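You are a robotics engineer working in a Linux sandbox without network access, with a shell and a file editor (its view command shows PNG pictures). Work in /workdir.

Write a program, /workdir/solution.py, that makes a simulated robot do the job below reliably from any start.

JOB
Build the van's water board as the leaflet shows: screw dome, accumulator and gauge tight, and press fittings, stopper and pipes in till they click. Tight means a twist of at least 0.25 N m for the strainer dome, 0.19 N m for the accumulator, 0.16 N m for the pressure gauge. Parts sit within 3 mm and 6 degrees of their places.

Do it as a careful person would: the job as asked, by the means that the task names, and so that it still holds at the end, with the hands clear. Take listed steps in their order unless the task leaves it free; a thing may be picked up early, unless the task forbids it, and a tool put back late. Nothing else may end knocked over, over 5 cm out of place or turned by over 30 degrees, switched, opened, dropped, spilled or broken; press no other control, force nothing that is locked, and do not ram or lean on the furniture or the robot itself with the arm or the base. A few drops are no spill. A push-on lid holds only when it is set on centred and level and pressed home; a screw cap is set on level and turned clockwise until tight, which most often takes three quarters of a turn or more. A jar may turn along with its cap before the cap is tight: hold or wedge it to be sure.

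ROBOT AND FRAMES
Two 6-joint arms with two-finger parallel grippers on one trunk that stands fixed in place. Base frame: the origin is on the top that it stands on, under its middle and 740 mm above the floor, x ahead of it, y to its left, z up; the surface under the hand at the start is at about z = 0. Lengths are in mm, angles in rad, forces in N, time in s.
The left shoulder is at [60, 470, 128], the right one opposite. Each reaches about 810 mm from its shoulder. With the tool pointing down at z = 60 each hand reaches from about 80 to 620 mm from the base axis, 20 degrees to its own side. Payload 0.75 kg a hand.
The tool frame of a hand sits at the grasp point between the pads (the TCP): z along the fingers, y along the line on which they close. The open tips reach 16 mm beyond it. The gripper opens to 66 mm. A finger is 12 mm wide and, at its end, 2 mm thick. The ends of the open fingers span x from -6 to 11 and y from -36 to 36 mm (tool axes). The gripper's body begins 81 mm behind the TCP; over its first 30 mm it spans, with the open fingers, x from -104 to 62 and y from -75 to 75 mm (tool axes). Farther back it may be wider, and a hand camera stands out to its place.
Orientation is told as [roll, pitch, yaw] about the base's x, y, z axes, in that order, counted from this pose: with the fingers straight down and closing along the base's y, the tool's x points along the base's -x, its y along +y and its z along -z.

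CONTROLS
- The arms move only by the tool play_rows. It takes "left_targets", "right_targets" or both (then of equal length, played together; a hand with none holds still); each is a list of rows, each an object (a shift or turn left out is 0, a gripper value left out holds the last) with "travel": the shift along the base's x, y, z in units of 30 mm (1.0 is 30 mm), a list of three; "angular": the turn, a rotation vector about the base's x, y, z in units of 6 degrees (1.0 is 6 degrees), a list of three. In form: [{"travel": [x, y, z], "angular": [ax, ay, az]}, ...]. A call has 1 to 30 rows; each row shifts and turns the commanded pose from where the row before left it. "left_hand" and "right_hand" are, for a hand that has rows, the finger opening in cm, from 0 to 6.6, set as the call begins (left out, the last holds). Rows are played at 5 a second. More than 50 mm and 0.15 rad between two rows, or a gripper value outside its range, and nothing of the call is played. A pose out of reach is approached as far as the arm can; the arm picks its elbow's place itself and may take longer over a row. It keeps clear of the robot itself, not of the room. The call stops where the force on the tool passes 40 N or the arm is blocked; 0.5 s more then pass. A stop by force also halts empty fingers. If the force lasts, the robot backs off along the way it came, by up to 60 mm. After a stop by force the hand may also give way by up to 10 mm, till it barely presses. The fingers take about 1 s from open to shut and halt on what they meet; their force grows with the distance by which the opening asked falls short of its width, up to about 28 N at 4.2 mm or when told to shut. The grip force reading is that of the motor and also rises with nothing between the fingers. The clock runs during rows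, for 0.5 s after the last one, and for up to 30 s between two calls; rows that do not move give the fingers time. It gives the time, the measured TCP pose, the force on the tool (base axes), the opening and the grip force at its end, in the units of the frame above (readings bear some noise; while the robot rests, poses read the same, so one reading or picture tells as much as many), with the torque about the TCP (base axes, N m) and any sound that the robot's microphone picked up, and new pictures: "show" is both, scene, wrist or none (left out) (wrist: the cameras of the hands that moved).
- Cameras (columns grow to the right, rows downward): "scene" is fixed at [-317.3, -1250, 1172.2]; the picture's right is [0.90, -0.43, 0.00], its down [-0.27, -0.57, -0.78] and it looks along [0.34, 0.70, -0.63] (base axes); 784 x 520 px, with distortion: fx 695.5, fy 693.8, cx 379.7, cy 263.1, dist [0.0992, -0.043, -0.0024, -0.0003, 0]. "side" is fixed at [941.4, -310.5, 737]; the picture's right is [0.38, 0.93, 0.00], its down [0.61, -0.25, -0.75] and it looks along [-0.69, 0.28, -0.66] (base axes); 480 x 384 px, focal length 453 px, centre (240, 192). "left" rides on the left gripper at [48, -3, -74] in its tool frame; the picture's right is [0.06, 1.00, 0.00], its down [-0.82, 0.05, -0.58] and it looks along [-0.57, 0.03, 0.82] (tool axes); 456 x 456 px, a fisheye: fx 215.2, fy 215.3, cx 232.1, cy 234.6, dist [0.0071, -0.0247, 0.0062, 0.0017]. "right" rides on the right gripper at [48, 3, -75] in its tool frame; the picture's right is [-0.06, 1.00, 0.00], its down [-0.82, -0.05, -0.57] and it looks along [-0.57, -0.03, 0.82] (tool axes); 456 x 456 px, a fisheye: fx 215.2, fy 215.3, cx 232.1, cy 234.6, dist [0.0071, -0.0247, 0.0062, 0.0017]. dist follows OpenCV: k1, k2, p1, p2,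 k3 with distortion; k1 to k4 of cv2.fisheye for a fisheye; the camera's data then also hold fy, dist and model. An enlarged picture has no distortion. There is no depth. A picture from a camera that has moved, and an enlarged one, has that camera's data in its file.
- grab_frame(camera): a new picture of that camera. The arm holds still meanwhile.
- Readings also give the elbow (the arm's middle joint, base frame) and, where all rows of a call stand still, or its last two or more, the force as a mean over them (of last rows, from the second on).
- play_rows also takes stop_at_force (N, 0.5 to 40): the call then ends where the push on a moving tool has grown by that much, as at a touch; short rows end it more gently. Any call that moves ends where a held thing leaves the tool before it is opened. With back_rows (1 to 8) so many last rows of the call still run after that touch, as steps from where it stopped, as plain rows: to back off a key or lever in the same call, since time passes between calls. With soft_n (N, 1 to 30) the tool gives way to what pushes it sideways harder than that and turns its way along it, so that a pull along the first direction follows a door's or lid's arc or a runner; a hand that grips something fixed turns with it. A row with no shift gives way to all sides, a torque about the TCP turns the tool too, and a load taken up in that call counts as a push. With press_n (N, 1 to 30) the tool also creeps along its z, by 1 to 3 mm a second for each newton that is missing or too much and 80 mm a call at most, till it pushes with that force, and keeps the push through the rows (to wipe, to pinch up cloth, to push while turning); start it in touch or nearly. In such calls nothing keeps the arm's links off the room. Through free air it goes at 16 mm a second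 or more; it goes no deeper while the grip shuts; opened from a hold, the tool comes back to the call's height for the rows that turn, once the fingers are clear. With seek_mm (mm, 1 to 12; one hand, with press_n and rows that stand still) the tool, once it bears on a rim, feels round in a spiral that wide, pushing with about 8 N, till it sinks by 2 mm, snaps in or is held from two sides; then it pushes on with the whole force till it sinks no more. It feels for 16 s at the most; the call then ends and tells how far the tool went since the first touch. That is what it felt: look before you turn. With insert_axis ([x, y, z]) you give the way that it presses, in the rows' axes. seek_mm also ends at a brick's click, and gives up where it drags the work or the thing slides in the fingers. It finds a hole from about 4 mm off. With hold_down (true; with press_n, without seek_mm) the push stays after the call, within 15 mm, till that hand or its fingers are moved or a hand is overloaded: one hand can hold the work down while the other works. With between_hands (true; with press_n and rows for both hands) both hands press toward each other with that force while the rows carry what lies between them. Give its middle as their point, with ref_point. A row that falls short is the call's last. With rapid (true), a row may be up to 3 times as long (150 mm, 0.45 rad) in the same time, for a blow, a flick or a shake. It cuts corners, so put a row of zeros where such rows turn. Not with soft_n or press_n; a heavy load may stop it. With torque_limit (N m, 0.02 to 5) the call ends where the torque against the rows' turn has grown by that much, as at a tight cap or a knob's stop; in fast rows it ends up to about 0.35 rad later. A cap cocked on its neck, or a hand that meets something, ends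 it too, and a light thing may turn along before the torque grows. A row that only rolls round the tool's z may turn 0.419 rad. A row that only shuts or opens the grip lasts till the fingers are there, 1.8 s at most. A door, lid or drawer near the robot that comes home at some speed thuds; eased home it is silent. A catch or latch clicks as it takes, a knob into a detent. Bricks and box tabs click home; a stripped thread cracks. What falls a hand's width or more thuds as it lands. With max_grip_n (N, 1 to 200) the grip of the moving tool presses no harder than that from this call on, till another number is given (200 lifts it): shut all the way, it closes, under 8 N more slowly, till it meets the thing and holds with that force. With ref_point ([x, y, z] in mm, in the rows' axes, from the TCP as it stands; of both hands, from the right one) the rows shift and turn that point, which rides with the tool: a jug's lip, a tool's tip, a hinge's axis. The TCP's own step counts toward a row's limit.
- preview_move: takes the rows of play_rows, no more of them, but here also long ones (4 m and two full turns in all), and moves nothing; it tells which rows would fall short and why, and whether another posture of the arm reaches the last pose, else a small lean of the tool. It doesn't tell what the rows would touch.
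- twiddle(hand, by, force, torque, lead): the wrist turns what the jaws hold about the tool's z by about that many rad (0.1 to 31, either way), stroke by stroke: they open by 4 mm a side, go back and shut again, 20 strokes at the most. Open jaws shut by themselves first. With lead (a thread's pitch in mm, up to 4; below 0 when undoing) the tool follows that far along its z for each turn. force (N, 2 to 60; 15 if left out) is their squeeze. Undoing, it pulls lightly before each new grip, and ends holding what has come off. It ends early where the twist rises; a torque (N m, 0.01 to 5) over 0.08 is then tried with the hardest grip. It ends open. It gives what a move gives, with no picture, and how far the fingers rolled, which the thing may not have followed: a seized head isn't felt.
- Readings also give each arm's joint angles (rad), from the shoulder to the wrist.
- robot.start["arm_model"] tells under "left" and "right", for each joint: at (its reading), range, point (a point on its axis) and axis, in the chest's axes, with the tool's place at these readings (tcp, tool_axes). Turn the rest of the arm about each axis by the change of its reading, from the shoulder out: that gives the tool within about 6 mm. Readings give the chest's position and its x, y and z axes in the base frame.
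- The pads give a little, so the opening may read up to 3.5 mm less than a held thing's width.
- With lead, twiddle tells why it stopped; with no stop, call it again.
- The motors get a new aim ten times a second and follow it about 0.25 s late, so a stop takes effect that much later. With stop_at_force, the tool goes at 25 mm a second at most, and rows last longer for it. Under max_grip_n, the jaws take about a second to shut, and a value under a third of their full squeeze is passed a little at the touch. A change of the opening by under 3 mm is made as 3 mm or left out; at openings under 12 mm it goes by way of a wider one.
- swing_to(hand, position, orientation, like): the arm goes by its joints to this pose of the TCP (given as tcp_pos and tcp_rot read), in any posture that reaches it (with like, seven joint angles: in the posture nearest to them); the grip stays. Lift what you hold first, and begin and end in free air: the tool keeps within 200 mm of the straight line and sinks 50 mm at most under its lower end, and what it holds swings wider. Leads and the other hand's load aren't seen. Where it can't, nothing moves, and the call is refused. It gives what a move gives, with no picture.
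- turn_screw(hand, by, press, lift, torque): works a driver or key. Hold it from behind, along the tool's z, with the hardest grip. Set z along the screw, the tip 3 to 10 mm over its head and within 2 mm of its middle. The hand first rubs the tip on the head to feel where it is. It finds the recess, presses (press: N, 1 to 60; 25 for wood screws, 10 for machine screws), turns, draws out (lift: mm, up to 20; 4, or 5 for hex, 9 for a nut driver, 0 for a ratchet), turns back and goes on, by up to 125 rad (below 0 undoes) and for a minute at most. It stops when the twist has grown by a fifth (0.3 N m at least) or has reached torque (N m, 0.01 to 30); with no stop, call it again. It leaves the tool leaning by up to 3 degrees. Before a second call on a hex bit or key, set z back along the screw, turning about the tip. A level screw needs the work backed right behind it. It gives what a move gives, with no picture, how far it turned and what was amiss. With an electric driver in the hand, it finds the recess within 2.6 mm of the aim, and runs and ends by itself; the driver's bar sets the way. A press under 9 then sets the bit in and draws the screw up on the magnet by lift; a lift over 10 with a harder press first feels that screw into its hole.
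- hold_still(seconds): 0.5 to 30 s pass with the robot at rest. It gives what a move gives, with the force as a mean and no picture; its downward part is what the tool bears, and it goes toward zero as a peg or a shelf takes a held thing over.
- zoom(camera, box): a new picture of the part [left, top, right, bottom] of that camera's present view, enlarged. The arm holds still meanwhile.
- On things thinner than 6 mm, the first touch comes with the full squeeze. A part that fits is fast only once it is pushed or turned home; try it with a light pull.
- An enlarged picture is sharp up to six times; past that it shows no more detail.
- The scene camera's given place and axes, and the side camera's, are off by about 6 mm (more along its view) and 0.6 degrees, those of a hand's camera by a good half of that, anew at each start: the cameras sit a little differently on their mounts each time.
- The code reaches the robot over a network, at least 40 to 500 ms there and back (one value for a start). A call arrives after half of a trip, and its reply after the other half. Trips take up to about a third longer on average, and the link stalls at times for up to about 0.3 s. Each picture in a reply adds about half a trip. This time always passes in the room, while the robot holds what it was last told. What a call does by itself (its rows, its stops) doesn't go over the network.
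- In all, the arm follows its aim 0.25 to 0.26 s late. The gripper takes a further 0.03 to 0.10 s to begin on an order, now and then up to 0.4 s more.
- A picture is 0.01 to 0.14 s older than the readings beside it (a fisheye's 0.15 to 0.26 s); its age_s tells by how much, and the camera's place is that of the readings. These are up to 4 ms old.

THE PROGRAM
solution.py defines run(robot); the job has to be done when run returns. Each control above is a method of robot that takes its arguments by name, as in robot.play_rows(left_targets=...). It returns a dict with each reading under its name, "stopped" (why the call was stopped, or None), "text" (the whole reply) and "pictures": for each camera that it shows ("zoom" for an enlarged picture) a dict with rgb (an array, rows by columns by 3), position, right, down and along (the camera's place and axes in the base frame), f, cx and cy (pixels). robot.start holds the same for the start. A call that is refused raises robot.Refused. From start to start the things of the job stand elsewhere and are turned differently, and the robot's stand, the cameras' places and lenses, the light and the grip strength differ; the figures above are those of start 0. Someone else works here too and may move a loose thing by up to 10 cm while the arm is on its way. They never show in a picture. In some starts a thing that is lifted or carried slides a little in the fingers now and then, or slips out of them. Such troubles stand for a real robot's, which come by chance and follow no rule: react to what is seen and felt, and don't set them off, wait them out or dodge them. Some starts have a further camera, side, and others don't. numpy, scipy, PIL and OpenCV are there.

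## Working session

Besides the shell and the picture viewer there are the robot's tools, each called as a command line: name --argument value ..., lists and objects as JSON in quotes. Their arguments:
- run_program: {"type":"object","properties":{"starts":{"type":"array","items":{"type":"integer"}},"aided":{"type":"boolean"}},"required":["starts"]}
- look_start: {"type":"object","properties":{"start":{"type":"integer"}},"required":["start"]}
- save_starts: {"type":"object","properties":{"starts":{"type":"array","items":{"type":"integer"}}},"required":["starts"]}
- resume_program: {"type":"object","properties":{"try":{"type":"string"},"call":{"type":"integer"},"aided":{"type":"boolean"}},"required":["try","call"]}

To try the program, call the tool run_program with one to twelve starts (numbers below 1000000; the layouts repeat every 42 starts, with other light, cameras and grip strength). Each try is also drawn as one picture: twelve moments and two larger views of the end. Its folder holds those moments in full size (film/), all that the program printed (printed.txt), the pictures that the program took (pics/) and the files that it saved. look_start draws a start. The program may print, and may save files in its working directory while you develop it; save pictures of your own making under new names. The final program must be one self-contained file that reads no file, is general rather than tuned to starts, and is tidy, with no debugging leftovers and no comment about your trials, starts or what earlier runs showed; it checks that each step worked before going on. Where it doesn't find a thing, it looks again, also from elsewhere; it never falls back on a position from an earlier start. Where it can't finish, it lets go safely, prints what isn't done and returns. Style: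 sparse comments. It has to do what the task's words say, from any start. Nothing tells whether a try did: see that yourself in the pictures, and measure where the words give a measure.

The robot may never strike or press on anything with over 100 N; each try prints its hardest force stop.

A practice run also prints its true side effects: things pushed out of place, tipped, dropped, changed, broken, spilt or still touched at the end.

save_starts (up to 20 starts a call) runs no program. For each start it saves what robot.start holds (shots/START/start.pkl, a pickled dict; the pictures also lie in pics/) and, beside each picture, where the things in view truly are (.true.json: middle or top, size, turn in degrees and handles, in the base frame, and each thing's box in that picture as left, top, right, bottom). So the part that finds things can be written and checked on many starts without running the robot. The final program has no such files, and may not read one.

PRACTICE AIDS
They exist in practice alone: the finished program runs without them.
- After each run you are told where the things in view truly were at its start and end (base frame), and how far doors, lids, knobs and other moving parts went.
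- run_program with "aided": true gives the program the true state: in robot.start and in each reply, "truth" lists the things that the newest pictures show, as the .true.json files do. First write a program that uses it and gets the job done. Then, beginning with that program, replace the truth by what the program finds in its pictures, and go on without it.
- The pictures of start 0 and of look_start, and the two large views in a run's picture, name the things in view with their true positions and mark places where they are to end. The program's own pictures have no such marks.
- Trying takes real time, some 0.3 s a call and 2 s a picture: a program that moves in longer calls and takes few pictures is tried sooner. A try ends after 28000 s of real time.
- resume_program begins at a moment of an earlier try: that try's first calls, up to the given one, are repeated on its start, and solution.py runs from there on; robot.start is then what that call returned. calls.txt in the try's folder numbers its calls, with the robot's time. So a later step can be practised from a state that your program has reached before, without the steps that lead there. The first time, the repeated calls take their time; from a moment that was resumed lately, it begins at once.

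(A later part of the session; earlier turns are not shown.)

```bash
cd /workdir; cat src/30_view.py src/40_world.py
```

```text
# ---------------------------------------------------------------- pictures

PIXEL_ORIGIN = 0.5
FISHEYE_RIM = 1.085
EDGE_WORTH = 0.1
RANDOM = np.random.default_rng(0)


class View:
    """A picture with its lens and the camera's pose T (columns: right, down, along, position)."""

    def __init__(self, picture):
        self.rgb = np.asarray(picture["rgb"], np.float32)
        self.white = np.full(3, 255.0)
        self.focal = np.array([picture["f"], picture.get("fy", picture["f"])], float)
        self.centre = np.array([picture["cx"], picture["cy"]], float) - PIXEL_ORIGIN
        self.dist = picture.get("dist")
        self.fisheye = picture.get("model") == "fisheye"
        axes = np.array([picture["right"], picture["down"], picture["along"]], float).T
        self.T = pose(Rotation.from_matrix(axes).as_matrix(), picture["position"])
        self.usable = np.ones(self.rgb.shape[:2], np.float32)
        if self.fisheye:
            rows, columns = np.indices(self.usable.shape)
            self.usable *= np.hypot(columns - self.centre[0], rows - self.centre[1]) < FISHEYE_RIM * self.focal[0]

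    @property
    def eye(self):
        return self.T[:3, 3]

    def bend(self, t):
        k = self.dist
        return 1 + t * t * (k[0] + t * t * (k[1] + t * t * (k[2] + t * t * k[3])))

    def distort(self, ab):
        if self.dist is None:
            return ab
        k1, k2, p1, p2, k3 = self.dist
        a, b = ab[..., 0], ab[..., 1]
        rr = a * a + b * b
        scale = 1 + rr * (k1 + rr * (k2 + rr * k3))
        return np.stack([a * scale + 2 * p1 * a * b + p2 * (rr + 2 * a * a),
                         b * scale + p1 * (rr + 2 * b * b) + 2 * p2 * a * b], -1)

    def lens(self, P):
        """Pixels of points given in the camera's frame."""
        if self.fisheye:
            r = np.hypot(P[..., :1], P[..., 1:2]) + 1e-9
            t = np.minimum(np.arctan2(r, P[..., 2:]), 1.5)
            return self.centre + self.focal * P[..., :2] * (t * self.bend(t) / r)
        ab = P[..., :2] / np.maximum(P[..., 2:], 1e-3)
        return self.centre + self.focal * self.distort(ab if self.dist is None else np.clip(ab, -1.3, 1.3))

    def project(self, P):
        return self.lens((P - self.eye) @ self.T[:3, :3])

    def rays(self, uv):
        seen = (np.asarray(uv, float) - self.centre) / self.focal
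        if self.fisheye:
            t = r = norm(seen)[..., None] + 1e-9
            for _ in range(6):
                t = r / self.bend(np.minimum(t, 1.3))
            local = np.concatenate([seen / r * np.sin(t), np.cos(t)], -1)
        else:
            ab = seen
            for _ in range(8):
                ab = ab + seen - self.distort(ab)
            local = unit(np.concatenate([ab, np.ones_like(ab[..., :1])], -1))
        return local @ self.T[:3, :3].T

    def render(self, solids, step):
        """Images of the solids' depth, colour and index, cast at every step-th pixel."""
        height, width = self.usable.shape
        rows, columns = (np.arange(n // step) * step + (step - 1) / 2 for n in (height, width))
        depth, colour, owner = cast(solids, self.eye, self.rays(grid(rows, columns)[:, ::-1]))
        image = np.c_[np.minimum(depth, 1e4), owner, colour].reshape(len(rows), -1, 5).astype(np.float32)
        sharp = cv2.resize(image[..., :2], (width, height), interpolation=cv2.INTER_NEAREST)
        return sharp[..., 0], cv2.resize(image[..., 2:], (width, height)), sharp[..., 1].astype(int)

    def hide(self, solids):
        self.usable = self.usable * cv2.erode(np.float32(self.render(solids, 3)[0] >= 1e4), np.ones((7, 7)))

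    def probes(self, scene, step):
        """Pixels that should show the kit board or its margin, with their points and colours."""
        uv = grid(*(np.arange(3, n, step) for n in self.usable.shape[::-1]))
        uv = uv[sample(self.usable, uv) > 0.99]
        rays = self.rays(uv)
        depth, colour, _ = cast(scene, self.eye, rays)
        points = self.eye + rays * np.minimum(depth, 1e4)[:, None]
        near = BOARD.distance(points) < 55
        return uv[near], points[near], colour[near]

    def balance(self, scene):
        uv, _, colour = self.probes(scene, 9)
        if len(uv) > 20:
            gain = np.median(colour / (sample(self.rgb, uv) + 1), 0).astype(np.float32)
            self.rgb, self.white = self.rgb * gain, self.white * gain


def sample(image, uv, how=cv2.INTER_LINEAR):
    flat = np.asarray(uv, np.float32).reshape(-1, 2)
    padded = np.zeros((len(flat) // 1024 + 1, 1024, 2), np.float32)
    padded.reshape(-1, 2)[:len(flat)] = flat
    values = cv2.remap(image, padded, None, how).reshape((-1,) + image.shape[2:])
    return values[:len(flat)].reshape(np.shape(uv)[:-1] + image.shape[2:])


class Edges:
    """Points on the edges of some solids that a view should show, and where its picture has them."""

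    def __init__(self, view, solids, scene, search, spacing=3.0, contrast=22.0):
        self.view = view
        points, steps, owner = [], [], []
        for k, solid in enumerate(solids):
            p, step = solid.edges(apply(inv(solid.T), view.eye))
            points.append(apply(solid.T, p))
            steps.append(step @ solid.T[:3, :3].T)
            owner.append(np.full(len(p), k))
        points, steps, owner = map(np.concatenate, (points, steps, owner))
        uv = view.project(points)
        along = view.project(points + steps) - uv
        run = np.cumsum(np.minimum(norm(along), spacing)) // spacing
        keep = np.flatnonzero((np.diff(run, prepend=0) > 0) & (sample(view.usable, uv) > 0.99))
        points, owner, uv, along = points[keep], owner[keep], uv[keep], unit(along[keep])
        normal = along[:, ::-1] * [1, -1]

        sides = uv[:, None] + normal[:, None] * np.array([-1.6, -0.06, 0.06, 1.6])[:, None]
        depth, colour, _ = cast(scene, view.eye, view.rays(sides.reshape(-1, 2)))
        depth, colour = depth.reshape(-1, 4), np.minimum(colour, view.white).reshape(-1, 4, 3)
        step = colour[:, 2] - colour[:, 1]
        clutter = norm(colour[:, 1] - colour[:, 0]) + norm(colour[:, 3] - colour[:, 2])
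        distance = norm(points - view.eye)
        good = (depth[:, 1:3].max(1) > distance - 0.5) & (depth.min(1) > 0.8 * distance - 5)
        good &= (norm(step) > contrast) & (clutter < 0.6 * norm(step)) & np.isfinite(depth).all(1)
        self.points, self.owner, self.normal = points[good], owner[good], normal[good]
        blur = np.array([s.blur for s in solids])[self.owner] * view.focal[0] / distance[good]
        self.sigma = np.hypot(0.3, blur)
        self.match(uv[good], along[good], colour[good, 0], colour[good, 3], search)

    def match(self, uv, along, before, after, search):
        offsets = np.arange(-search - 2, search + 2.1, 0.5)
        line = uv[:, None] + self.normal[:, None] * offsets[:, None]
        profile = sum(sample(self.view.rgb, line + k * along[:, None], cv2.INTER_CUBIC) for k in (-1, 0, 1)) / 3
        usable = sample(self.view.usable, line) > 0.99
        step = after - before
        size = norm(step)[:, None]
        level = np.einsum("nsc,nc->ns", profile, unit(step))
        slope = level[:, 5:-3] - level[:, 3:-5] + 0.5 * (level[:, 6:-2] - level[:, 2:-6])
        wrong = norm(profile[:, :-8] - before[:, None]) ** 2 + norm(profile[:, 8:] - after[:, None]) ** 2
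        score = np.minimum(slope / size, 0.6) / (1 + wrong / (60 + 0.3 * size) ** 2)
        score *= (usable[:, :-8] & usable[:, 8:]) * (1 - 0.3 * (offsets[4:-4] / search) ** 2)
        peak = (slope[:, 1:-1] >= slope[:, :-2]) & (slope[:, 1:-1] > slope[:, 2:]) & (slope[:, 1:-1] > 8)
        score = np.where(peak, score[:, 1:-1], 0)
        rows, best = np.arange(len(uv)), score.argmax(1)
        a, b, c = (slope[rows, best + k] for k in range(3))
        shift = offsets[5:-5][best] + 0.25 * np.clip((a - c) / np.minimum(a - 2 * b + c, -1e-6), -1, 1)
        self.seen = uv + self.normal * shift[:, None]
        self.weight = np.clip(score[rows, best] * 4 - 0.15, 0, 1)

    def error(self, points=None):
        uv = self.view.project(self.points if points is None else points)
        return np.sum((uv - self.seen) * self.normal, -1)

    def gradient(self, points, pivot):
        """Change of the error as the points shift and turn about the pivot."""
        by_shift = ((self.error(points + 0.01 * np.eye(3)[:, None]) - self.error(points)) / 0.01).T
        return np.c_[by_shift, np.cross(points - pivot, by_shift)]

    def trust(self, error, scale):
        return self.weight / self.sigma ** 2 / (1 + (error / np.hypot(scale, self.sigma)) ** 2) ** 2


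def climb(score, mean, spread, rounds, batch):
    """Maximises a score over parameter vectors by the cross-entropy method; spread is a covariance."""
    for _ in range(rounds):
        tries = RANDOM.multivariate_normal(mean, spread, batch, check_valid="ignore")
        tries[0] = mean
        best = tries[np.argsort(-score(tries))[:batch // 7]]
        spread = 0.7 * (best - mean).T @ (best - mean) / len(best) + 0.15 * spread
        mean = best.mean(0)
    return mean


def align_camera(view, scene, spread):
    """Brings view.T near the truth by matching colours."""
    def features(rgb):
        log = np.log(rgb + 10.0)
        light = log.mean(-1)
        return np.stack([light * 1.2, (log[..., 0] - log[..., 2]) * 2, (log[..., 1] - light) * 3], -1).astype(np.float32)

    def agreement(nudges):
        seen = sample(image, view.lens(apply(inv(nudged(view.T, nudges)), points)))
        valid, error = seen[..., 3] > 0.99, seen[..., :3] - features(colour)
        error -= ((error * valid[..., None]).sum(1) / (valid.sum(1)[:, None] + 1))[:, None]
        return (valid / (1 + (error ** 2).sum(-1) / 0.09)).sum(1) / (valid.sum(1) + 0.1 * len(points))

    _, points, colour = view.probes(scene, 7)
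    image = np.dstack([features(cv2.GaussianBlur(view.rgb, (0, 0), 2)), view.usable])
    if len(points) > 50:
        view.T = nudged(view.T, climb(agreement, np.zeros(6), spread, 10, 200))


def locate_camera(view, solids, scene, prior, searches):
    """Fits view.T to the solids' edges. Gives the share of edges found and the fit's information matrix."""
    first = view.T
    for search in searches:
        edges = Edges(view, solids, scene, search, spacing=4.0)
        if len(edges.points) < 30:
            return 0.0, np.zeros((6, 6))
        for scale in np.geomspace(search * 0.7, max(search * 0.15, 0.6), 6):
            error, J = edges.error(), -edges.gradient(edges.points, view.eye)
            weighted = J.T * edges.trust(error, scale) * EDGE_WORTH
            step = np.linalg.solve(weighted @ J + prior, -weighted @ error - prior @ gap(view.T, first))
            view.T = nudged(view.T, step)
    found = (np.abs(edges.error()) < 0.6 + edges.sigma) & (edges.weight > 0)
    return found.mean(), weighted @ J


# ---------------------------------------------------------------- the kit

BENCH, MAT, WOOD, GREY = (165, 163, 162), (105, 120, 140), (205, 158, 110), (150, 149, 150)
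WHITE, BLACK, DARK, STEM, MESH = (236, 231, 225), (66, 65, 65), (33, 33, 34), (129, 130, 134), (165, 165, 167)
BLUE, GREEN, RED, ORANGE, YELLOW = (66, 97, 173), (68, 135, 86), (200, 61, 61), (220, 123, 70), (238, 208, 80)
BRASS, DULL_BRASS, LABEL, GLASS, GLASS_WALL = (205, 160, 62), (135, 101, 43), (88, 116, 187), (182, 208, 219), (135, 154, 163)

MAT_TOP, RACK_TOP, PLATE_TOP, PORT_TOP = 9.0, 29.0, 27.0, 55.0
COLOURS = {"blue": BLUE, "green": GREEN, "red": RED}
PORTS = {"blue": (294, 108), "green": (294, 36), "red": (294, -36), "spare": (294, -108)}
STRAINER, TANK_BOSS, GAUGE_BOSS = (382, 108), (382, 0), (382, -105)


def drilled(xs, ys, zs, colour, holes, depth, wall):
    """A box and the linings of the chamfered holes in its top."""
    linings = [Lathe([(r + 1, 0), (r, -1, colour), (r, -depth, wall), (0, -depth, lit(wall, 0))], at([x, y, zs[1]]))
               for x, y, r in holes]
    return [Box(xs, ys, zs, colour, holes=[(x, y, r + 1) for x, y, r in holes])], linings


def boss(place, outer, inner):
    return Lathe([(outer, PLATE_TOP), (outer, PORT_TOP, (250, 175, 40)), (inner + 1, PORT_TOP, BRASS),
                  (inner, PORT_TOP - 1, BRASS), (inner, PORT_TOP - 14, (160, 95, 15)),
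                  (0, PORT_TOP - 14, (110, 70, 10))], at([*place, 0]), blur=0.3)


TABLE = Box((-75, 725), (-600, 600), (-200, 0), BENCH)
BOARD = Box((190, 470), (-430, 430), (0, MAT_TOP - 0.02), (160, 125, 95))
DRILLED, LININGS = (sum(column, []) for column in zip(
    drilled((387, 433), (225, 380), (MAT_TOP, RACK_TOP), WHITE, [(410, 250, 10.7), (410, 355, 7.1)], 19, STEM),
    drilled((250, 280), (-413, -197), (MAT_TOP, RACK_TOP), WHITE, [(265, -215 - 60 * k, 6.5) for k in range(4)], 19,
            STEM),
    drilled((365, 395), (-390, -210), (MAT_TOP, RACK_TOP), WHITE, [(380, -230 - 70 * k, 6.5) for k in range(3)], 19,
            STEM),
    drilled((278, 310), (-135, 135), (PLATE_TOP, PORT_TOP), GREY, [(*p, 6.3) for p in PORTS.values()], 16, BLACK)))
PAINT = [Box((190, 470), (-430, 430), (MAT_TOP - 0.02, MAT_TOP), MAT, blur=0.3)] + [
    Box((267.3, 271.8), (y - 21.2, y + 21.2), (PLATE_TOP, PLATE_TOP + 0.02), COLOURS.get(name, BLACK), blur=0.2)
    for name, (_, y) in PORTS.items()]
MANIFOLD = [
    Box((250.8, 429.3), (-159.7, 159.7), (MAT_TOP, PLATE_TOP), WOOD, blur=0.8),
    boss(TANK_BOSS, 17.9, 10.4),
    boss(GAUGE_BOSS, 12.9, 6.9),
    Lathe([(27.9, PLATE_TOP), (27.9, 48.8, BLACK), (20.2, 48.8, BLACK), (20.2, 61, BLACK),
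           (15.5, 61, (75, 73, 73)), (15.5, 51, DARK), (0, 51, BLACK)], at([*STRAINER, 0]), blur=0.2),
    Lathe([(0, -138), (6, -138, WHITE), (6, 160, WHITE), (0, 160, WHITE)], at([382, 0, 38.2], Y), blur=0.5),
    Lathe([(6, 305), (6, 370, WHITE)], at([0, -150, 38.2], X), blur=0.5)]
RAILS = [Box((x - 2.9, x + 2.9), (220, 280), (MAT_TOP, 17), WHITE, blur=0.5) for x in (309, 341)]
STOPS = [Box(340 + sx * np.array(xs), sy * np.array(ys), (MAT_TOP, 19), BLACK)
         for sx in (1, -1) for sy in (1, -1) for xs, ys in (((91, 99), (137, 169)), ((67, 99), (161, 169)))]
WALL = Box((735, 900), (-900, 900), (0, 450), BENCH)

GROUND = [TABLE, BOARD] + DRILLED + MANIFOLD + RAILS + STOPS
SCENERY = GROUND + LININGS + PAINT
LANDMARKS = DRILLED + LININGS + PAINT + MANIFOLD + RAILS


class Part(Lathe):
    """A part of the kit, with its origin at the end that goes in. Its pose T is None until it is found.
    rests: the tilts at which it can lie; key: a colour that shows on it in any of them."""

    def __init__(self, name, profile, key, rests, opacity=1.0):
        super().__init__(profile)
        self.name, self.key, self.rests, self.opacity = name, key, np.radians(rests), opacity
        self.key_heights = {0.8 * min(self.radius, self.length), min(self.length, 60), min(self.length, 79)}
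        skin = self.skin(self.reach / 6)
        outer = self.distance(skin[0] + skin[1] * 100) > 95
        self.coat = [values[outer] for values in skin]
        self.shell = self.skin(self.reach / 7, rims=True)[0]


def painted(*runs):
    """A profile from runs of a colour followed by the points that bear it."""
    return [(r, z, colour) for colour, *points in runs for r, z in points]


def fitting(name):
    return Part(f"{name} fitting", painted(
        (STEM, (0, 0), (4.8, 0), (6, 1.2), (6, 18)),
        (COLOURS[name], (11.9, 18), (11.9, 31.5), (10.8, 36.8), (11.9, 42), (11.9, 56), (9.4, 56)),
        (STEM, (9.4, 60), (7.3, 60), (6.3, 59)), (DARK, (6.3, 42), (0, 42))), COLOURS[name], (90, 90, 90, 0, 180))


def pipe(name):
    return Part(f"{name} pipe", painted(
        (COLOURS[name], (0, 0), (4.8, 0), (5.9, 1.2), (5.9, 68)),
        (YELLOW, (7.5, 68), (7.5, 79), (6.5, 80), (0, 80))), YELLOW, (0, 0, 90))


def kit():
    """The parts, the plainest to see first."""
    return [
        Part("accumulator", painted(
            (DULL_BRASS, (0, 0), (8.6, 0), (9.7, 1), (9.7, 12.4), (14.2, 12.4), (14.2, 20.5)),
            (WHITE, (19.7, 20.5), (24.1, 23), (28, 29.4), (28, 53.2)), (LABEL, (28, 82.8)),
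            (WHITE, (28, 99.2), (25, 110), (16.1, 117), (4, 119.7)), (BLACK, (4, 129), (0, 129))), LABEL, (0, 92, 92, 103)),
        Part("seal", painted((ORANGE, (21.8, 0), (27, 0), (27, 4), (21.8, 4), (21.8, 0))), ORANGE, (0, 0, 45, 85)),
        Part("screen", painted(
            (YELLOW, (0, 0), (14, 0), (15, 1), (15, 6), (14.3, 6)), (MESH, (14.3, 38)),
            (YELLOW, (15, 38), (15, 43), (14, 44), (0, 44))), YELLOW, (0, 90)),
        *map(fitting, COLOURS), *map(pipe, COLOURS),
        Part("gauge", painted(
            (DULL_BRASS, (0, 0), (5.2, 0), (6.2, 1), (6.2, 12), (9.8, 12), (9.8, 24.2)),
            (BLACK, (19.5, 24.2), (21, 25.7), (21, 44.5), (18.8, 46)), (WHITE, (0, 46))), BLACK, (0, 58, 90, 180)),
        Part("stopper", painted((BLACK, (0, 0), (4.7, 0), (5.9, 1.2), (5.9, 18), (11, 18), (11, 34.8), (9.8, 36), (0, 36))),
             BLACK, (90, 90, 180, 0)),
        Part("dome", painted(
            (GLASS, (0, 47), (22, 47)), (GLASS_WALL, (22, 0), (26, 0), (26, 45.5)), ((160, 175, 182), (22, 49.3)),
            (GLASS, (0, 49.3))), GLASS, (0, 0, 17, 17, 90, 180), opacity=0.5)]
```

```bash
cd /workdir; cat src/50_find.py src/60_arm.py
```

```text
# ---------------------------------------------------------------- finding things

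def survey_heights():
    eye = np.array([330, 0, 2e4])
    rays = unit(grid(np.arange(0, 720, 2), np.arange(-600, 600, 2), [0]) - eye)
    heights = eye[2] + rays[:, 2] * np.minimum(cast(GROUND, eye, rays)[0], -eye[2] / rays[:, 2])
    return cv2.erode(np.float32(heights).reshape(360, 600), np.ones((3, 3)))


HEIGHTS = survey_heights()


def ground(P):
    return sample(HEIGHTS, (P[..., 1::-1] + [600, 0]) / 2, cv2.INTER_NEAREST)


def posed(part, middle, heading, tilt):
    R = spin(2, heading) @ spin(1, tilt)
    return pose(R, middle - R @ part.middle)


def dropped(part, T):
    shell = apply(T, part.shell)
    return shifted(T, Z * (ground(shell) - shell[..., 2]).max(-1)[..., None])


def tone(rgb):
    return np.log(np.asarray(rgb, np.float32) + 25)


def split(tones):
    light = tones @ np.full(3, 1 / 3, np.float32)
    return light, np.sqrt((tones - light[..., None]) ** 2 @ np.ones(3, np.float32))


class Evidence:
    """A view compared with the known scene: what is odd in it may be explained by a further thing.
    Veils are solids whose looks are not known."""

    def __init__(self, view, scene, veils):
        self.view = view
        depth, colour, owner = view.render(scene + veils, 2)
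        valid = view.usable * cv2.erode(np.float32((owner >= 0) & (owner < len(scene))), np.ones((5, 5)))
        seen = tone(cv2.GaussianBlur(view.rgb, (0, 0), 0.8))
        difference = seen - tone(np.minimum(colour, view.white))
        light, hue = split(difference)
        weight = (valid * np.exp(-(hue / 0.08) ** 2 - (light / 0.25) ** 2))[..., None]
        sums = cv2.GaussianBlur(cv2.resize(np.dstack([weight * difference, weight]), None, fx=0.125, fy=0.125,
                                           interpolation=cv2.INTER_AREA), (0, 0), 6)
        lighting = cv2.resize(sums[..., :3] / (sums[..., 3:] + 0.02), valid.shape[::-1])
        difference -= lighting
        for k in np.flatnonzero(np.bincount(owner[valid > 0]) > 1500):
            difference[owner == k] -= np.median(difference[(owner == k) & (valid > 0)][::5], 0).clip(-0.2, 0.2)
        light, hue = split(difference)
        odd = np.log1p((light / np.where(light > 0, 0.09, 0.25)) ** 2 + (hue / (0.05 + 0.1 * split(tone(colour))[1])) ** 2)
        odd = cv2.morphologyEx(np.float32(np.minimum(odd, 3)), cv2.MORPH_OPEN, np.ones((3, 3)))
        self.seen = np.dstack([seen - lighting, odd])
        self.behind = np.dstack([colour, depth * valid])

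    def support(self, points, colours, opacity=1.0):
        """How much better these colours fit the picture at these points than the backdrop does, and where they show."""
        uv = self.view.project(points)
        seen, behind = sample(self.seen, uv), sample(self.behind, uv, cv2.INTER_NEAREST)
        shown = behind[..., 3] > norm(points - self.view.eye) - 3
        model = tone(np.minimum(behind[..., :3] + opacity * (colours - behind[..., :3]), self.view.white))
        light, hue = split(seen[..., :3] - model)
        wrong = np.log1p((light / 0.3 / opacity) ** 2 + (hue / (0.08 + 0.3 * split(model)[1]) / opacity) ** 2)
        return shown * (seen[..., 3] - 0.5 - np.minimum(wrong, 3) * (0.3 + 0.7 * seen[..., 3] / 3)), shown

    def weigh(self, thing, poses):
        """The support for a thing at each of these poses and the area that shows of it, in pixels."""
        points, normals, colours, areas = thing.coat
        points, normals = apply(poses, points), normals @ np.swapaxes(poses[:, :3, :3], 1, 2)
        sight = self.view.eye - points
        which, spot = np.nonzero(np.einsum("nki,nki->nk", sight, normals) > 0)
        points, normals, sight = points[which, spot], normals[which, spot], sight[which, spot]
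        pixels = areas[spot] * (sight * normals).sum(1) * self.view.focal[0] ** 2 / np.maximum(norm(sight), 50) ** 3
        return np.array([np.bincount(which, pixels * value, len(poses))
                         for value in self.support(points, lit(colours[spot], normals[:, 2]), thing.opacity)])


def weigh(thing, poses, evidence):
    return sum((e.weigh(thing, poses) for e in evidence), np.zeros((2, len(poses))))


def likely_places(part, evidence, count):
    """Places where the part's key colour shows in the views."""
    xs, ys = np.arange(20, 700, 5), np.arange(-590, 590, 5)
    floor = grid(xs, ys, [0])
    floor[:, 2] = np.minimum(ground(floor), RACK_TOP)
    heat = -np.inf
    for height in part.key_heights:
        support, shown = np.sum([e.support(floor + Z * height, lit(part.key, 0.7), part.opacity) for e in evidence], 0)
        level = np.float32(support / (shown + 1)).reshape(len(xs), -1)
        heat = np.maximum(heat, cv2.GaussianBlur(np.maximum(level, 0), (0, 0), part.radius / 8).ravel())
    places = []
    while len(places) < count and heat.max() > 0.02:
        places.append(floor[heat.argmax()])
        heat[norm(floor - places[-1]) < 1.5 * part.radius + 15] = 0
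    return places


def search_near(part, place, evidence, spread):
    """A few poses near a place at which the part explains the views best."""
    def from_numbers(v):
        return posed(part, v[..., :3], v[..., 3], v[..., 4])

    def score(v):
        poses = from_numbers(v)
        sunk = dropped(part, poses)[:, 2, 3] - poses[:, 2, 3]
        support = weigh(part, poses, evidence)[0]
        return support - np.abs(support) * (sunk / 15) ** 2

    probe = dropped(part, posed(part, place, np.zeros(1), np.ones(1)))
    evidence = sorted(evidence, key=lambda e: -e.weigh(part, probe)[1, 0])[:4]
    n = 500
    tries = np.c_[place + RANDOM.normal(0, spread, (n, 3)), RANDOM.uniform(0, 2 * np.pi, n), RANDOM.choice(part.rests, n)]
    tries[:, :3] = apply(dropped(part, from_numbers(tries)), part.middle[None])[:, 0]
    tries = tries[np.argsort(-score(tries))]
    found = []
    for _ in range(4):
        found.append(from_numbers(climb(score, tries[0], np.diag([4, 4, 2, 0.25, 0.1]) ** 2, 6, 70)))
        if np.divide(*weigh(part, found[0][None], evidence)[:, 0] + [0, 1]) < 0.1:
            return []
        axes = from_numbers(tries)[:, :3, 2]
        tries = tries[np.argsort(angle(axes, axes[0]) < 1.0, kind="stable")]
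    return found


def refine(thing, views, scene, spread, searches=(4, 2, 2)):
    """Fits thing.T to its edges in the views; spread is the covariance of its present pose.
    Gives the share of edges found and the new covariance."""
    first, prior = thing.T, inv(spread)
    for search in searches:
        start = thing.T
        edges = [Edges(view, [thing], scene + [thing], search, spacing=2.0, contrast=22 * thing.opacity) for view in views]
        for scale in np.geomspace(search * 0.7, max(search * 0.15, 0.6), 5):
            moved = [apply(thing.T @ inv(start), e.points) for e in edges]
            errors = [e.error(points) for e, points in zip(edges, moved)]
            J = np.concatenate([e.gradient(points, thing.T[:3, 3]) for e, points in zip(edges, moved)])
            weighted = J.T * np.concatenate([e.trust(error, scale) for e, error in zip(edges, errors)]) * EDGE_WORTH
            doubt = inv(weighted @ J + prior)
            thing.T = nudged(thing.T, -doubt @ (weighted @ np.concatenate(errors) + prior @ gap(thing.T, first)))
    found = np.concatenate([(np.abs(error) < 0.8 + e.sigma) & (e.weight > 0) for e, error in zip(edges, errors)])
    return found.sum() / (len(found) + 5), doubt


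def looseness(thing, shift, turn, pivot=None):
    """The covariance of a thing's pose if it may shift, and turn about a pivot, by these amounts."""
    lever = np.eye(6)
    lever[:3, 3:] = np.cross(np.eye(3), thing.T[:3, 3] - (thing.centre if pivot is None else pivot)).T
    return lever @ np.diag(np.r_[np.ones(3) * shift, np.ones(3) * turn] ** 2) @ lever.T


# ---------------------------------------------------------------- the arms

UPPER_ARM, FOREARM, HAND = np.array([59.55, 0, 300]), 300.0, 199.8
FLANGE = np.array([[0, 0, 1.0], [0, 1, 0], [-1, 0, 0]])
DOWN = np.diag([-1.0, 1.0, -1.0])
JOINT_LOW = np.array([-1.6, -1.7, 0.27, -2.8, 0.28, -2.95])
JOINT_HIGH = np.array([2.4, 1.18, 2.85, 2.8, 2.12, 2.95])
OPEN = 66.0
# Expected size of the model's errors: joint zeros, sag of three joints, place of the base, camera mount.
ERROR_SPREAD = np.r_[[0.05] * 6, [0.015] * 3, 10, 50, 3, [3] * 3, [0.007] * 3]
MODEL_NOISE = np.r_[[0.6] * 3, [0.002] * 3]

FINGER = Hull([(x, y, z) for z, xs, ys in ((16.5, (-3.5, 8), (0, 2)), (-35, (-23, 22), (4, 26)),
                                           (-50, (-29, 29), (5.4, 27.5)), (-75, (-20, 20), (6, 27.5)))
               for x in xs for y in ys], BLACK)
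PALM = [Box((-20, 20), (-76, 76), (-99, -62), BLACK), Box((-38, 20), (-25, 25), (-135, -86), BLACK),
        Hull([(x, y, z) for x, z in ((-103, -96), (-117, -116), (-117, -140), (-30, -140), (-30, -118), (-62, -113))
              for y in (-24, 24)], BLACK)]
CAMERA_BOX = Box((41, 62), (-11, 11), (-125, -73), BLACK)
HAND_HUB = Lathe([(0, -215), (38, -215, BLACK), (38, -130, BLACK), (0, -130, BLACK)])
LINK = Lathe([(0, -30), (50, -30, BLACK), (50, 330, BLACK), (0, 330, BLACK)])
FOOT = Lathe([(115, 0), (115, 22, BLACK), (72, 22, BLACK), (72, 150, BLACK), (0, 150, BLACK)])
MAST = Lathe([(52, 0), (52, 50, GREY), (35, 50, GREY), (35, 130, BLACK), (0, 130, BLACK)])
POLE = Lathe([(35, 0), (35, 800, BLACK)])


def dots(hull, step):
    return np.r_[hull.skin(step)[0], hull.lines[0][::int(step)], hull.points]


FINGER_DOTS = np.r_[[p for p in dots(FINGER, 3) if p[2] > 6], [p for p in dots(FINGER, 9) if p[2] > -62]]
PALM_DOTS = np.concatenate([dots(solid, 14) for solid in PALM + [CAMERA_BOX]])


def aim(place, heading, tilt=0.0, roll=0.0):
    """A tool pose that points down, but leans by tilt toward the heading."""
    return pose(spin(2, heading) @ spin(1, -np.asarray(tilt)) @ DOWN @ spin(2, roll), place)


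def jaws(width):
    return pose(np.eye(3), Y * width / 2), pose(np.diag([1, -1, 1]), -Y * width / 2)


class Trouble(Exception):
    """A step did not go as planned."""


class Arm:
    """One arm. Joint angles are always as read; tool() and solve() allow for the errors found so far."""

    def __init__(self, robot, name, state):
        self.robot, self.name, self.state = robot, name, state
        self.sign = -1 if name == "left" else 1
        self.errors = np.zeros(len(ERROR_SPREAD))
        self.doubt = np.diag(ERROR_SPREAD ** 2)
        self.sightings = []
        self.held = self.hold = None
        self.mount = inv(self.read_pose()) @ View(robot.start["pictures"][name]).T

    def read(self, what):
        return np.array(self.state[f"{self.name}_{what}"], float)

    def read_pose(self):
        return pose(Rotation.from_euler("xyz", self.read("tcp_rot")).as_matrix() @ DOWN, self.read("tcp_pos"))

    @property
    def q(self):
        return self.read("joint angles")[[0, 1, 3, 4, 5, 6]]

    @property
    def width(self):
        return float(self.read("grip_width"))

    @property
    def T(self):
        return self.tool(self.q)

    @property
    def shoulder(self):
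        return [60, -470 * self.sign, 128] + self.errors[9:12]

    def heading(self, place):
        return np.arctan2(place[1] - self.shoulder[1], place[0] - self.shoulder[0])

    @staticmethod
    def offsets(q, errors):
        pitch = q[..., 1] + q[..., 2] - np.pi / 2
        hand = np.cos(pitch) * np.cos(q[..., 4]) - np.sin(pitch) * np.sin(q[..., 4]) * np.cos(q[..., 3])
        wrist = np.cos(pitch) * np.cos(q[..., 4]) * np.cos(q[..., 3]) - np.sin(pitch) * np.sin(q[..., 4])
        elbow = np.cos(pitch) + 0.2 * hand
        loads = np.stack([np.sin(q[..., 1] + 0.2) + 0.6 * elbow, elbow, 0.3 * wrist], -1)
        return errors[..., :6] + (loads * errors[..., 6:9]) @ np.eye(6)[[1, 2, 4]]

    def chain(self, q, errors):
        """The tool's pose and the elbow's place."""
        q = q + self.offsets(q, errors)
        R = spin(2, self.sign * q[..., 0]) @ spin(1, q[..., 1])
        elbow = [60, -470 * self.sign, 128] + errors[..., 9:12] + R @ UPPER_ARM
        R = R @ spin(1, q[..., 2] - np.pi / 2)
        wrist = elbow + R[..., 0] * FOREARM
        R = R @ spin(0, self.sign * q[..., 3]) @ spin(1, q[..., 4]) @ spin(0, self.sign * q[..., 5])
        return pose(R @ FLANGE, wrist + R[..., 0] * HAND), elbow

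    def tool(self, q):
        return self.chain(q, self.errors)[0]

    def nominal(self, q):
        return self.chain(q, np.zeros_like(self.errors))[0]

    def lens_mount(self, errors):
        return nudged(self.mount, errors[..., 12:])

    def solve(self, T):
        """Joint angles for tool poses, and how far they stay within their ranges (below 0: out of reach)."""
        wrist = T[..., :3, 3] - HAND * T[..., :3, 2] - self.shoulder
        upper, crook = norm(UPPER_ARM), np.arctan2(UPPER_ARM[0], UPPER_ARM[2])
        heading = np.arctan2(wrist[..., 1], wrist[..., 0])
        bend = np.arccos(np.clip((norm(wrist) ** 2 - upper ** 2 - FOREARM ** 2) / (2 * upper * FOREARM), -1, 1))
        lean = (np.arctan2(norm(wrist[..., :2]), wrist[..., 2])
                - np.arctan2(FOREARM * np.sin(bend), upper + FOREARM * np.cos(bend)))
        M = spin(1, np.pi / 2 - lean - bend) @ spin(2, -heading) @ T[..., :3, :3] @ FLANGE.T
        q = np.stack([self.sign * heading, lean - crook, bend + crook, self.sign * np.arctan2(M[..., 1, 0], -M[..., 2, 0]),
                      np.arccos(np.clip(M[..., 0, 0], -1, 1)), self.sign * np.arctan2(M[..., 0, 1], M[..., 0, 2])], -1)
        q = q - self.offsets(q - self.errors[:6], self.errors)
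        return q, np.minimum(q - JOINT_LOW, JOINT_HIGH - q).min(-1)

    def camera(self, q):
        """The camera's poses at these joint angles, and their change with each of the model's errors."""
        trials = (self.errors + 1e-3 * np.r_[np.zeros((1, len(self.errors))), np.diag(ERROR_SPREAD)])[:, None]
        poses = self.chain(q, trials)[0] @ self.lens_mount(trials)
        return poses[0], np.moveaxis(gap(poses[1:], poses[0]), 0, -1) / (1e-3 * ERROR_SPREAD)

    def calibrate(self, T, information):
        """Refits the model to all camera poses seen so far, most closely to those near the present posture."""
        self.sightings.append((self.q, T, inv(information + 1e-6 * np.eye(6))))
        q, seen, blur = map(np.array, zip(*self.sightings))
        remoteness = 1.5 - 1.3 * np.exp(-norm(q - q[-1]) / 0.4 - np.arange(len(q))[::-1] / 8)
        weights = inv(blur + remoteness[:, None, None] ** 2 * np.diag(MODEL_NOISE ** 2))
        for round_ in range(5):
            model, J = self.camera(q)
            miss = gap(seen, model)
            misfit = np.einsum("ni,nij,nj->n", miss, weights, miss) * (round_ > 1)
            weighted = np.swapaxes(J, 1, 2) @ weights / (1 + misfit / 40)[:, None, None]
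            self.doubt = inv((weighted @ J).sum(0) + np.diag(ERROR_SPREAD ** -2))
            self.errors += self.doubt @ (np.einsum("nij,nj->i", weighted, miss) - self.errors / ERROR_SPREAD ** 2)

    def hand_solids(self):
        return [FINGER.placed(self.T @ jaw) for jaw in jaws(self.width)] + [solid.placed(self.T) for solid in PALM]

    def link_solids(self):
        T, elbow = self.chain(self.q, self.errors)
        wrist = T[:3, 3] - HAND * T[:3, 2]
        return [LINK.placed(at(self.shoulder, elbow - self.shoulder)), LINK.placed(at(elbow, wrist - elbow))]

    def solids(self):
        return self.hand_solids() + self.link_solids() + [CAMERA_BOX.placed(self.T), HAND_HUB.placed(self.T)]

    @staticmethod
    def finger_room(T, width, obstacles, cap):
        points = FINGER_DOTS + Y * np.reshape(width, (-1, 1, 1)) / 2
        return nearest(obstacles, apply(T, np.concatenate([points, points * [1, -1, 1]], 1)), cap).min(1)

    def body_room(self, q, obstacles, cap):
        T, elbow = self.chain(q, self.errors)
        forearm = T[:, :3, 3] - HAND * T[:, :3, 2] - elbow
        bones = np.concatenate([elbow[:, None] + np.linspace(0, 1, 8)[:, None] * forearm[:, None],
                                apply(T, Z * [[-145], [-172]])], 1)
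        return np.min([nearest(obstacles, points, cap + margin).min(1) - margin
                       for points, margin in ((apply(T, PALM_DOTS), 6), (bones, 48))], 0)

    def room(self, q, obstacles, cap):
        """The least gap, up to cap, between the obstacles and the arm with what it holds."""
        T = self.tool(q)
        room = np.minimum(self.finger_room(T, self.width, obstacles, cap), self.body_room(q, obstacles, cap))
        if self.held:
            room = np.minimum(room, nearest(obstacles, apply(T @ self.hold, self.held.shell), cap).min(1))
        return room

    def call(self, control, **arguments):
        self.state.update(getattr(self.robot, control)(**arguments))
        if self.held:
            self.held.T = self.T @ self.hold
        return self.state["stopped"]

    def play(self, nudges, still=0, width=None, **options):
        """Plays rows, given as nudges in the frame of the readings. Gives the reason if it was stopped."""
        rows = [{"travel": (d[:3] / 30).tolist(), "angular": (np.degrees(d[3:]) / 6).tolist()}
                for d in [*nudges, *np.zeros((still, 6))]]
        if width is not None:
            options[f"{self.name}_hand"] = float(np.clip(width, 0, OPEN)) / 10
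        for first in range(0, len(rows), 30):
            if self.call("play_rows", **{f"{self.name}_targets": rows[first:first + 30]}, **options):
                break
        return self.state["stopped"]

    def rows_through(self, stations, step):
        """Rows of at most step mm that lead from the present joint angles through the stations."""
        stations = np.array([self.q, *stations])
        fine = np.concatenate([np.linspace(a, b, 40) for a, b in zip(stations, stations[1:])])
        poses = self.nominal(fine)
        moves = gap(poses[1:], poses[:-1])
        effort = np.r_[0, np.cumsum(np.max([norm(moves[:, :3]) / step, norm(moves[:, 3:]) / 0.14,
                                            np.abs(np.diff(fine, axis=0)).max(1) / 0.25], 0))]
        marks = np.linspace(0, effort[-1], int(effort[-1]) + 2)
        poses = self.nominal(np.stack([np.interp(marks, effort, joint) for joint in fine.T], 1))
        return gap(poses[1:], poses[:-1])

    def follow(self, stations, step=40, **options):
        stopped = self.play(self.rows_through(stations, step), still=2, **options)
        if stopped and "stop_at_force" not in options:
            raise Trouble(f"the {self.name} arm was stopped: {stopped}")
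        return stopped

    def glide(self, T, step=15, **options):
        """Moves the tool to T in a straight line."""
        way = gap(T, self.T)
        share = np.linspace(0, 1, int(norm(way[:3]) / 15 + norm(way[3:]) / 0.1) + 2)[1:, None]
        return self.follow(self.solve(nudged(self.T, share * way))[0], step, **options)

    def settle(self, T, within=1.0, point=(0, 0, 0), tries=4):
        """Takes up the joints' lag until that point of the tool is within so many mm of where T has it."""
        goal = self.nominal(self.solve(T)[0])
        for _ in range(tries):
            if norm(apply(T, point) - apply(self.T, point)) < within and norm(gap(T, self.T)[3:]) < 0.015 * within:
                break
            way = gap(goal, self.nominal(self.q))
            self.play([way * min(0.8, 25 / norm(way[:3]), 0.12 / norm(way[3:]))], still=2)
```

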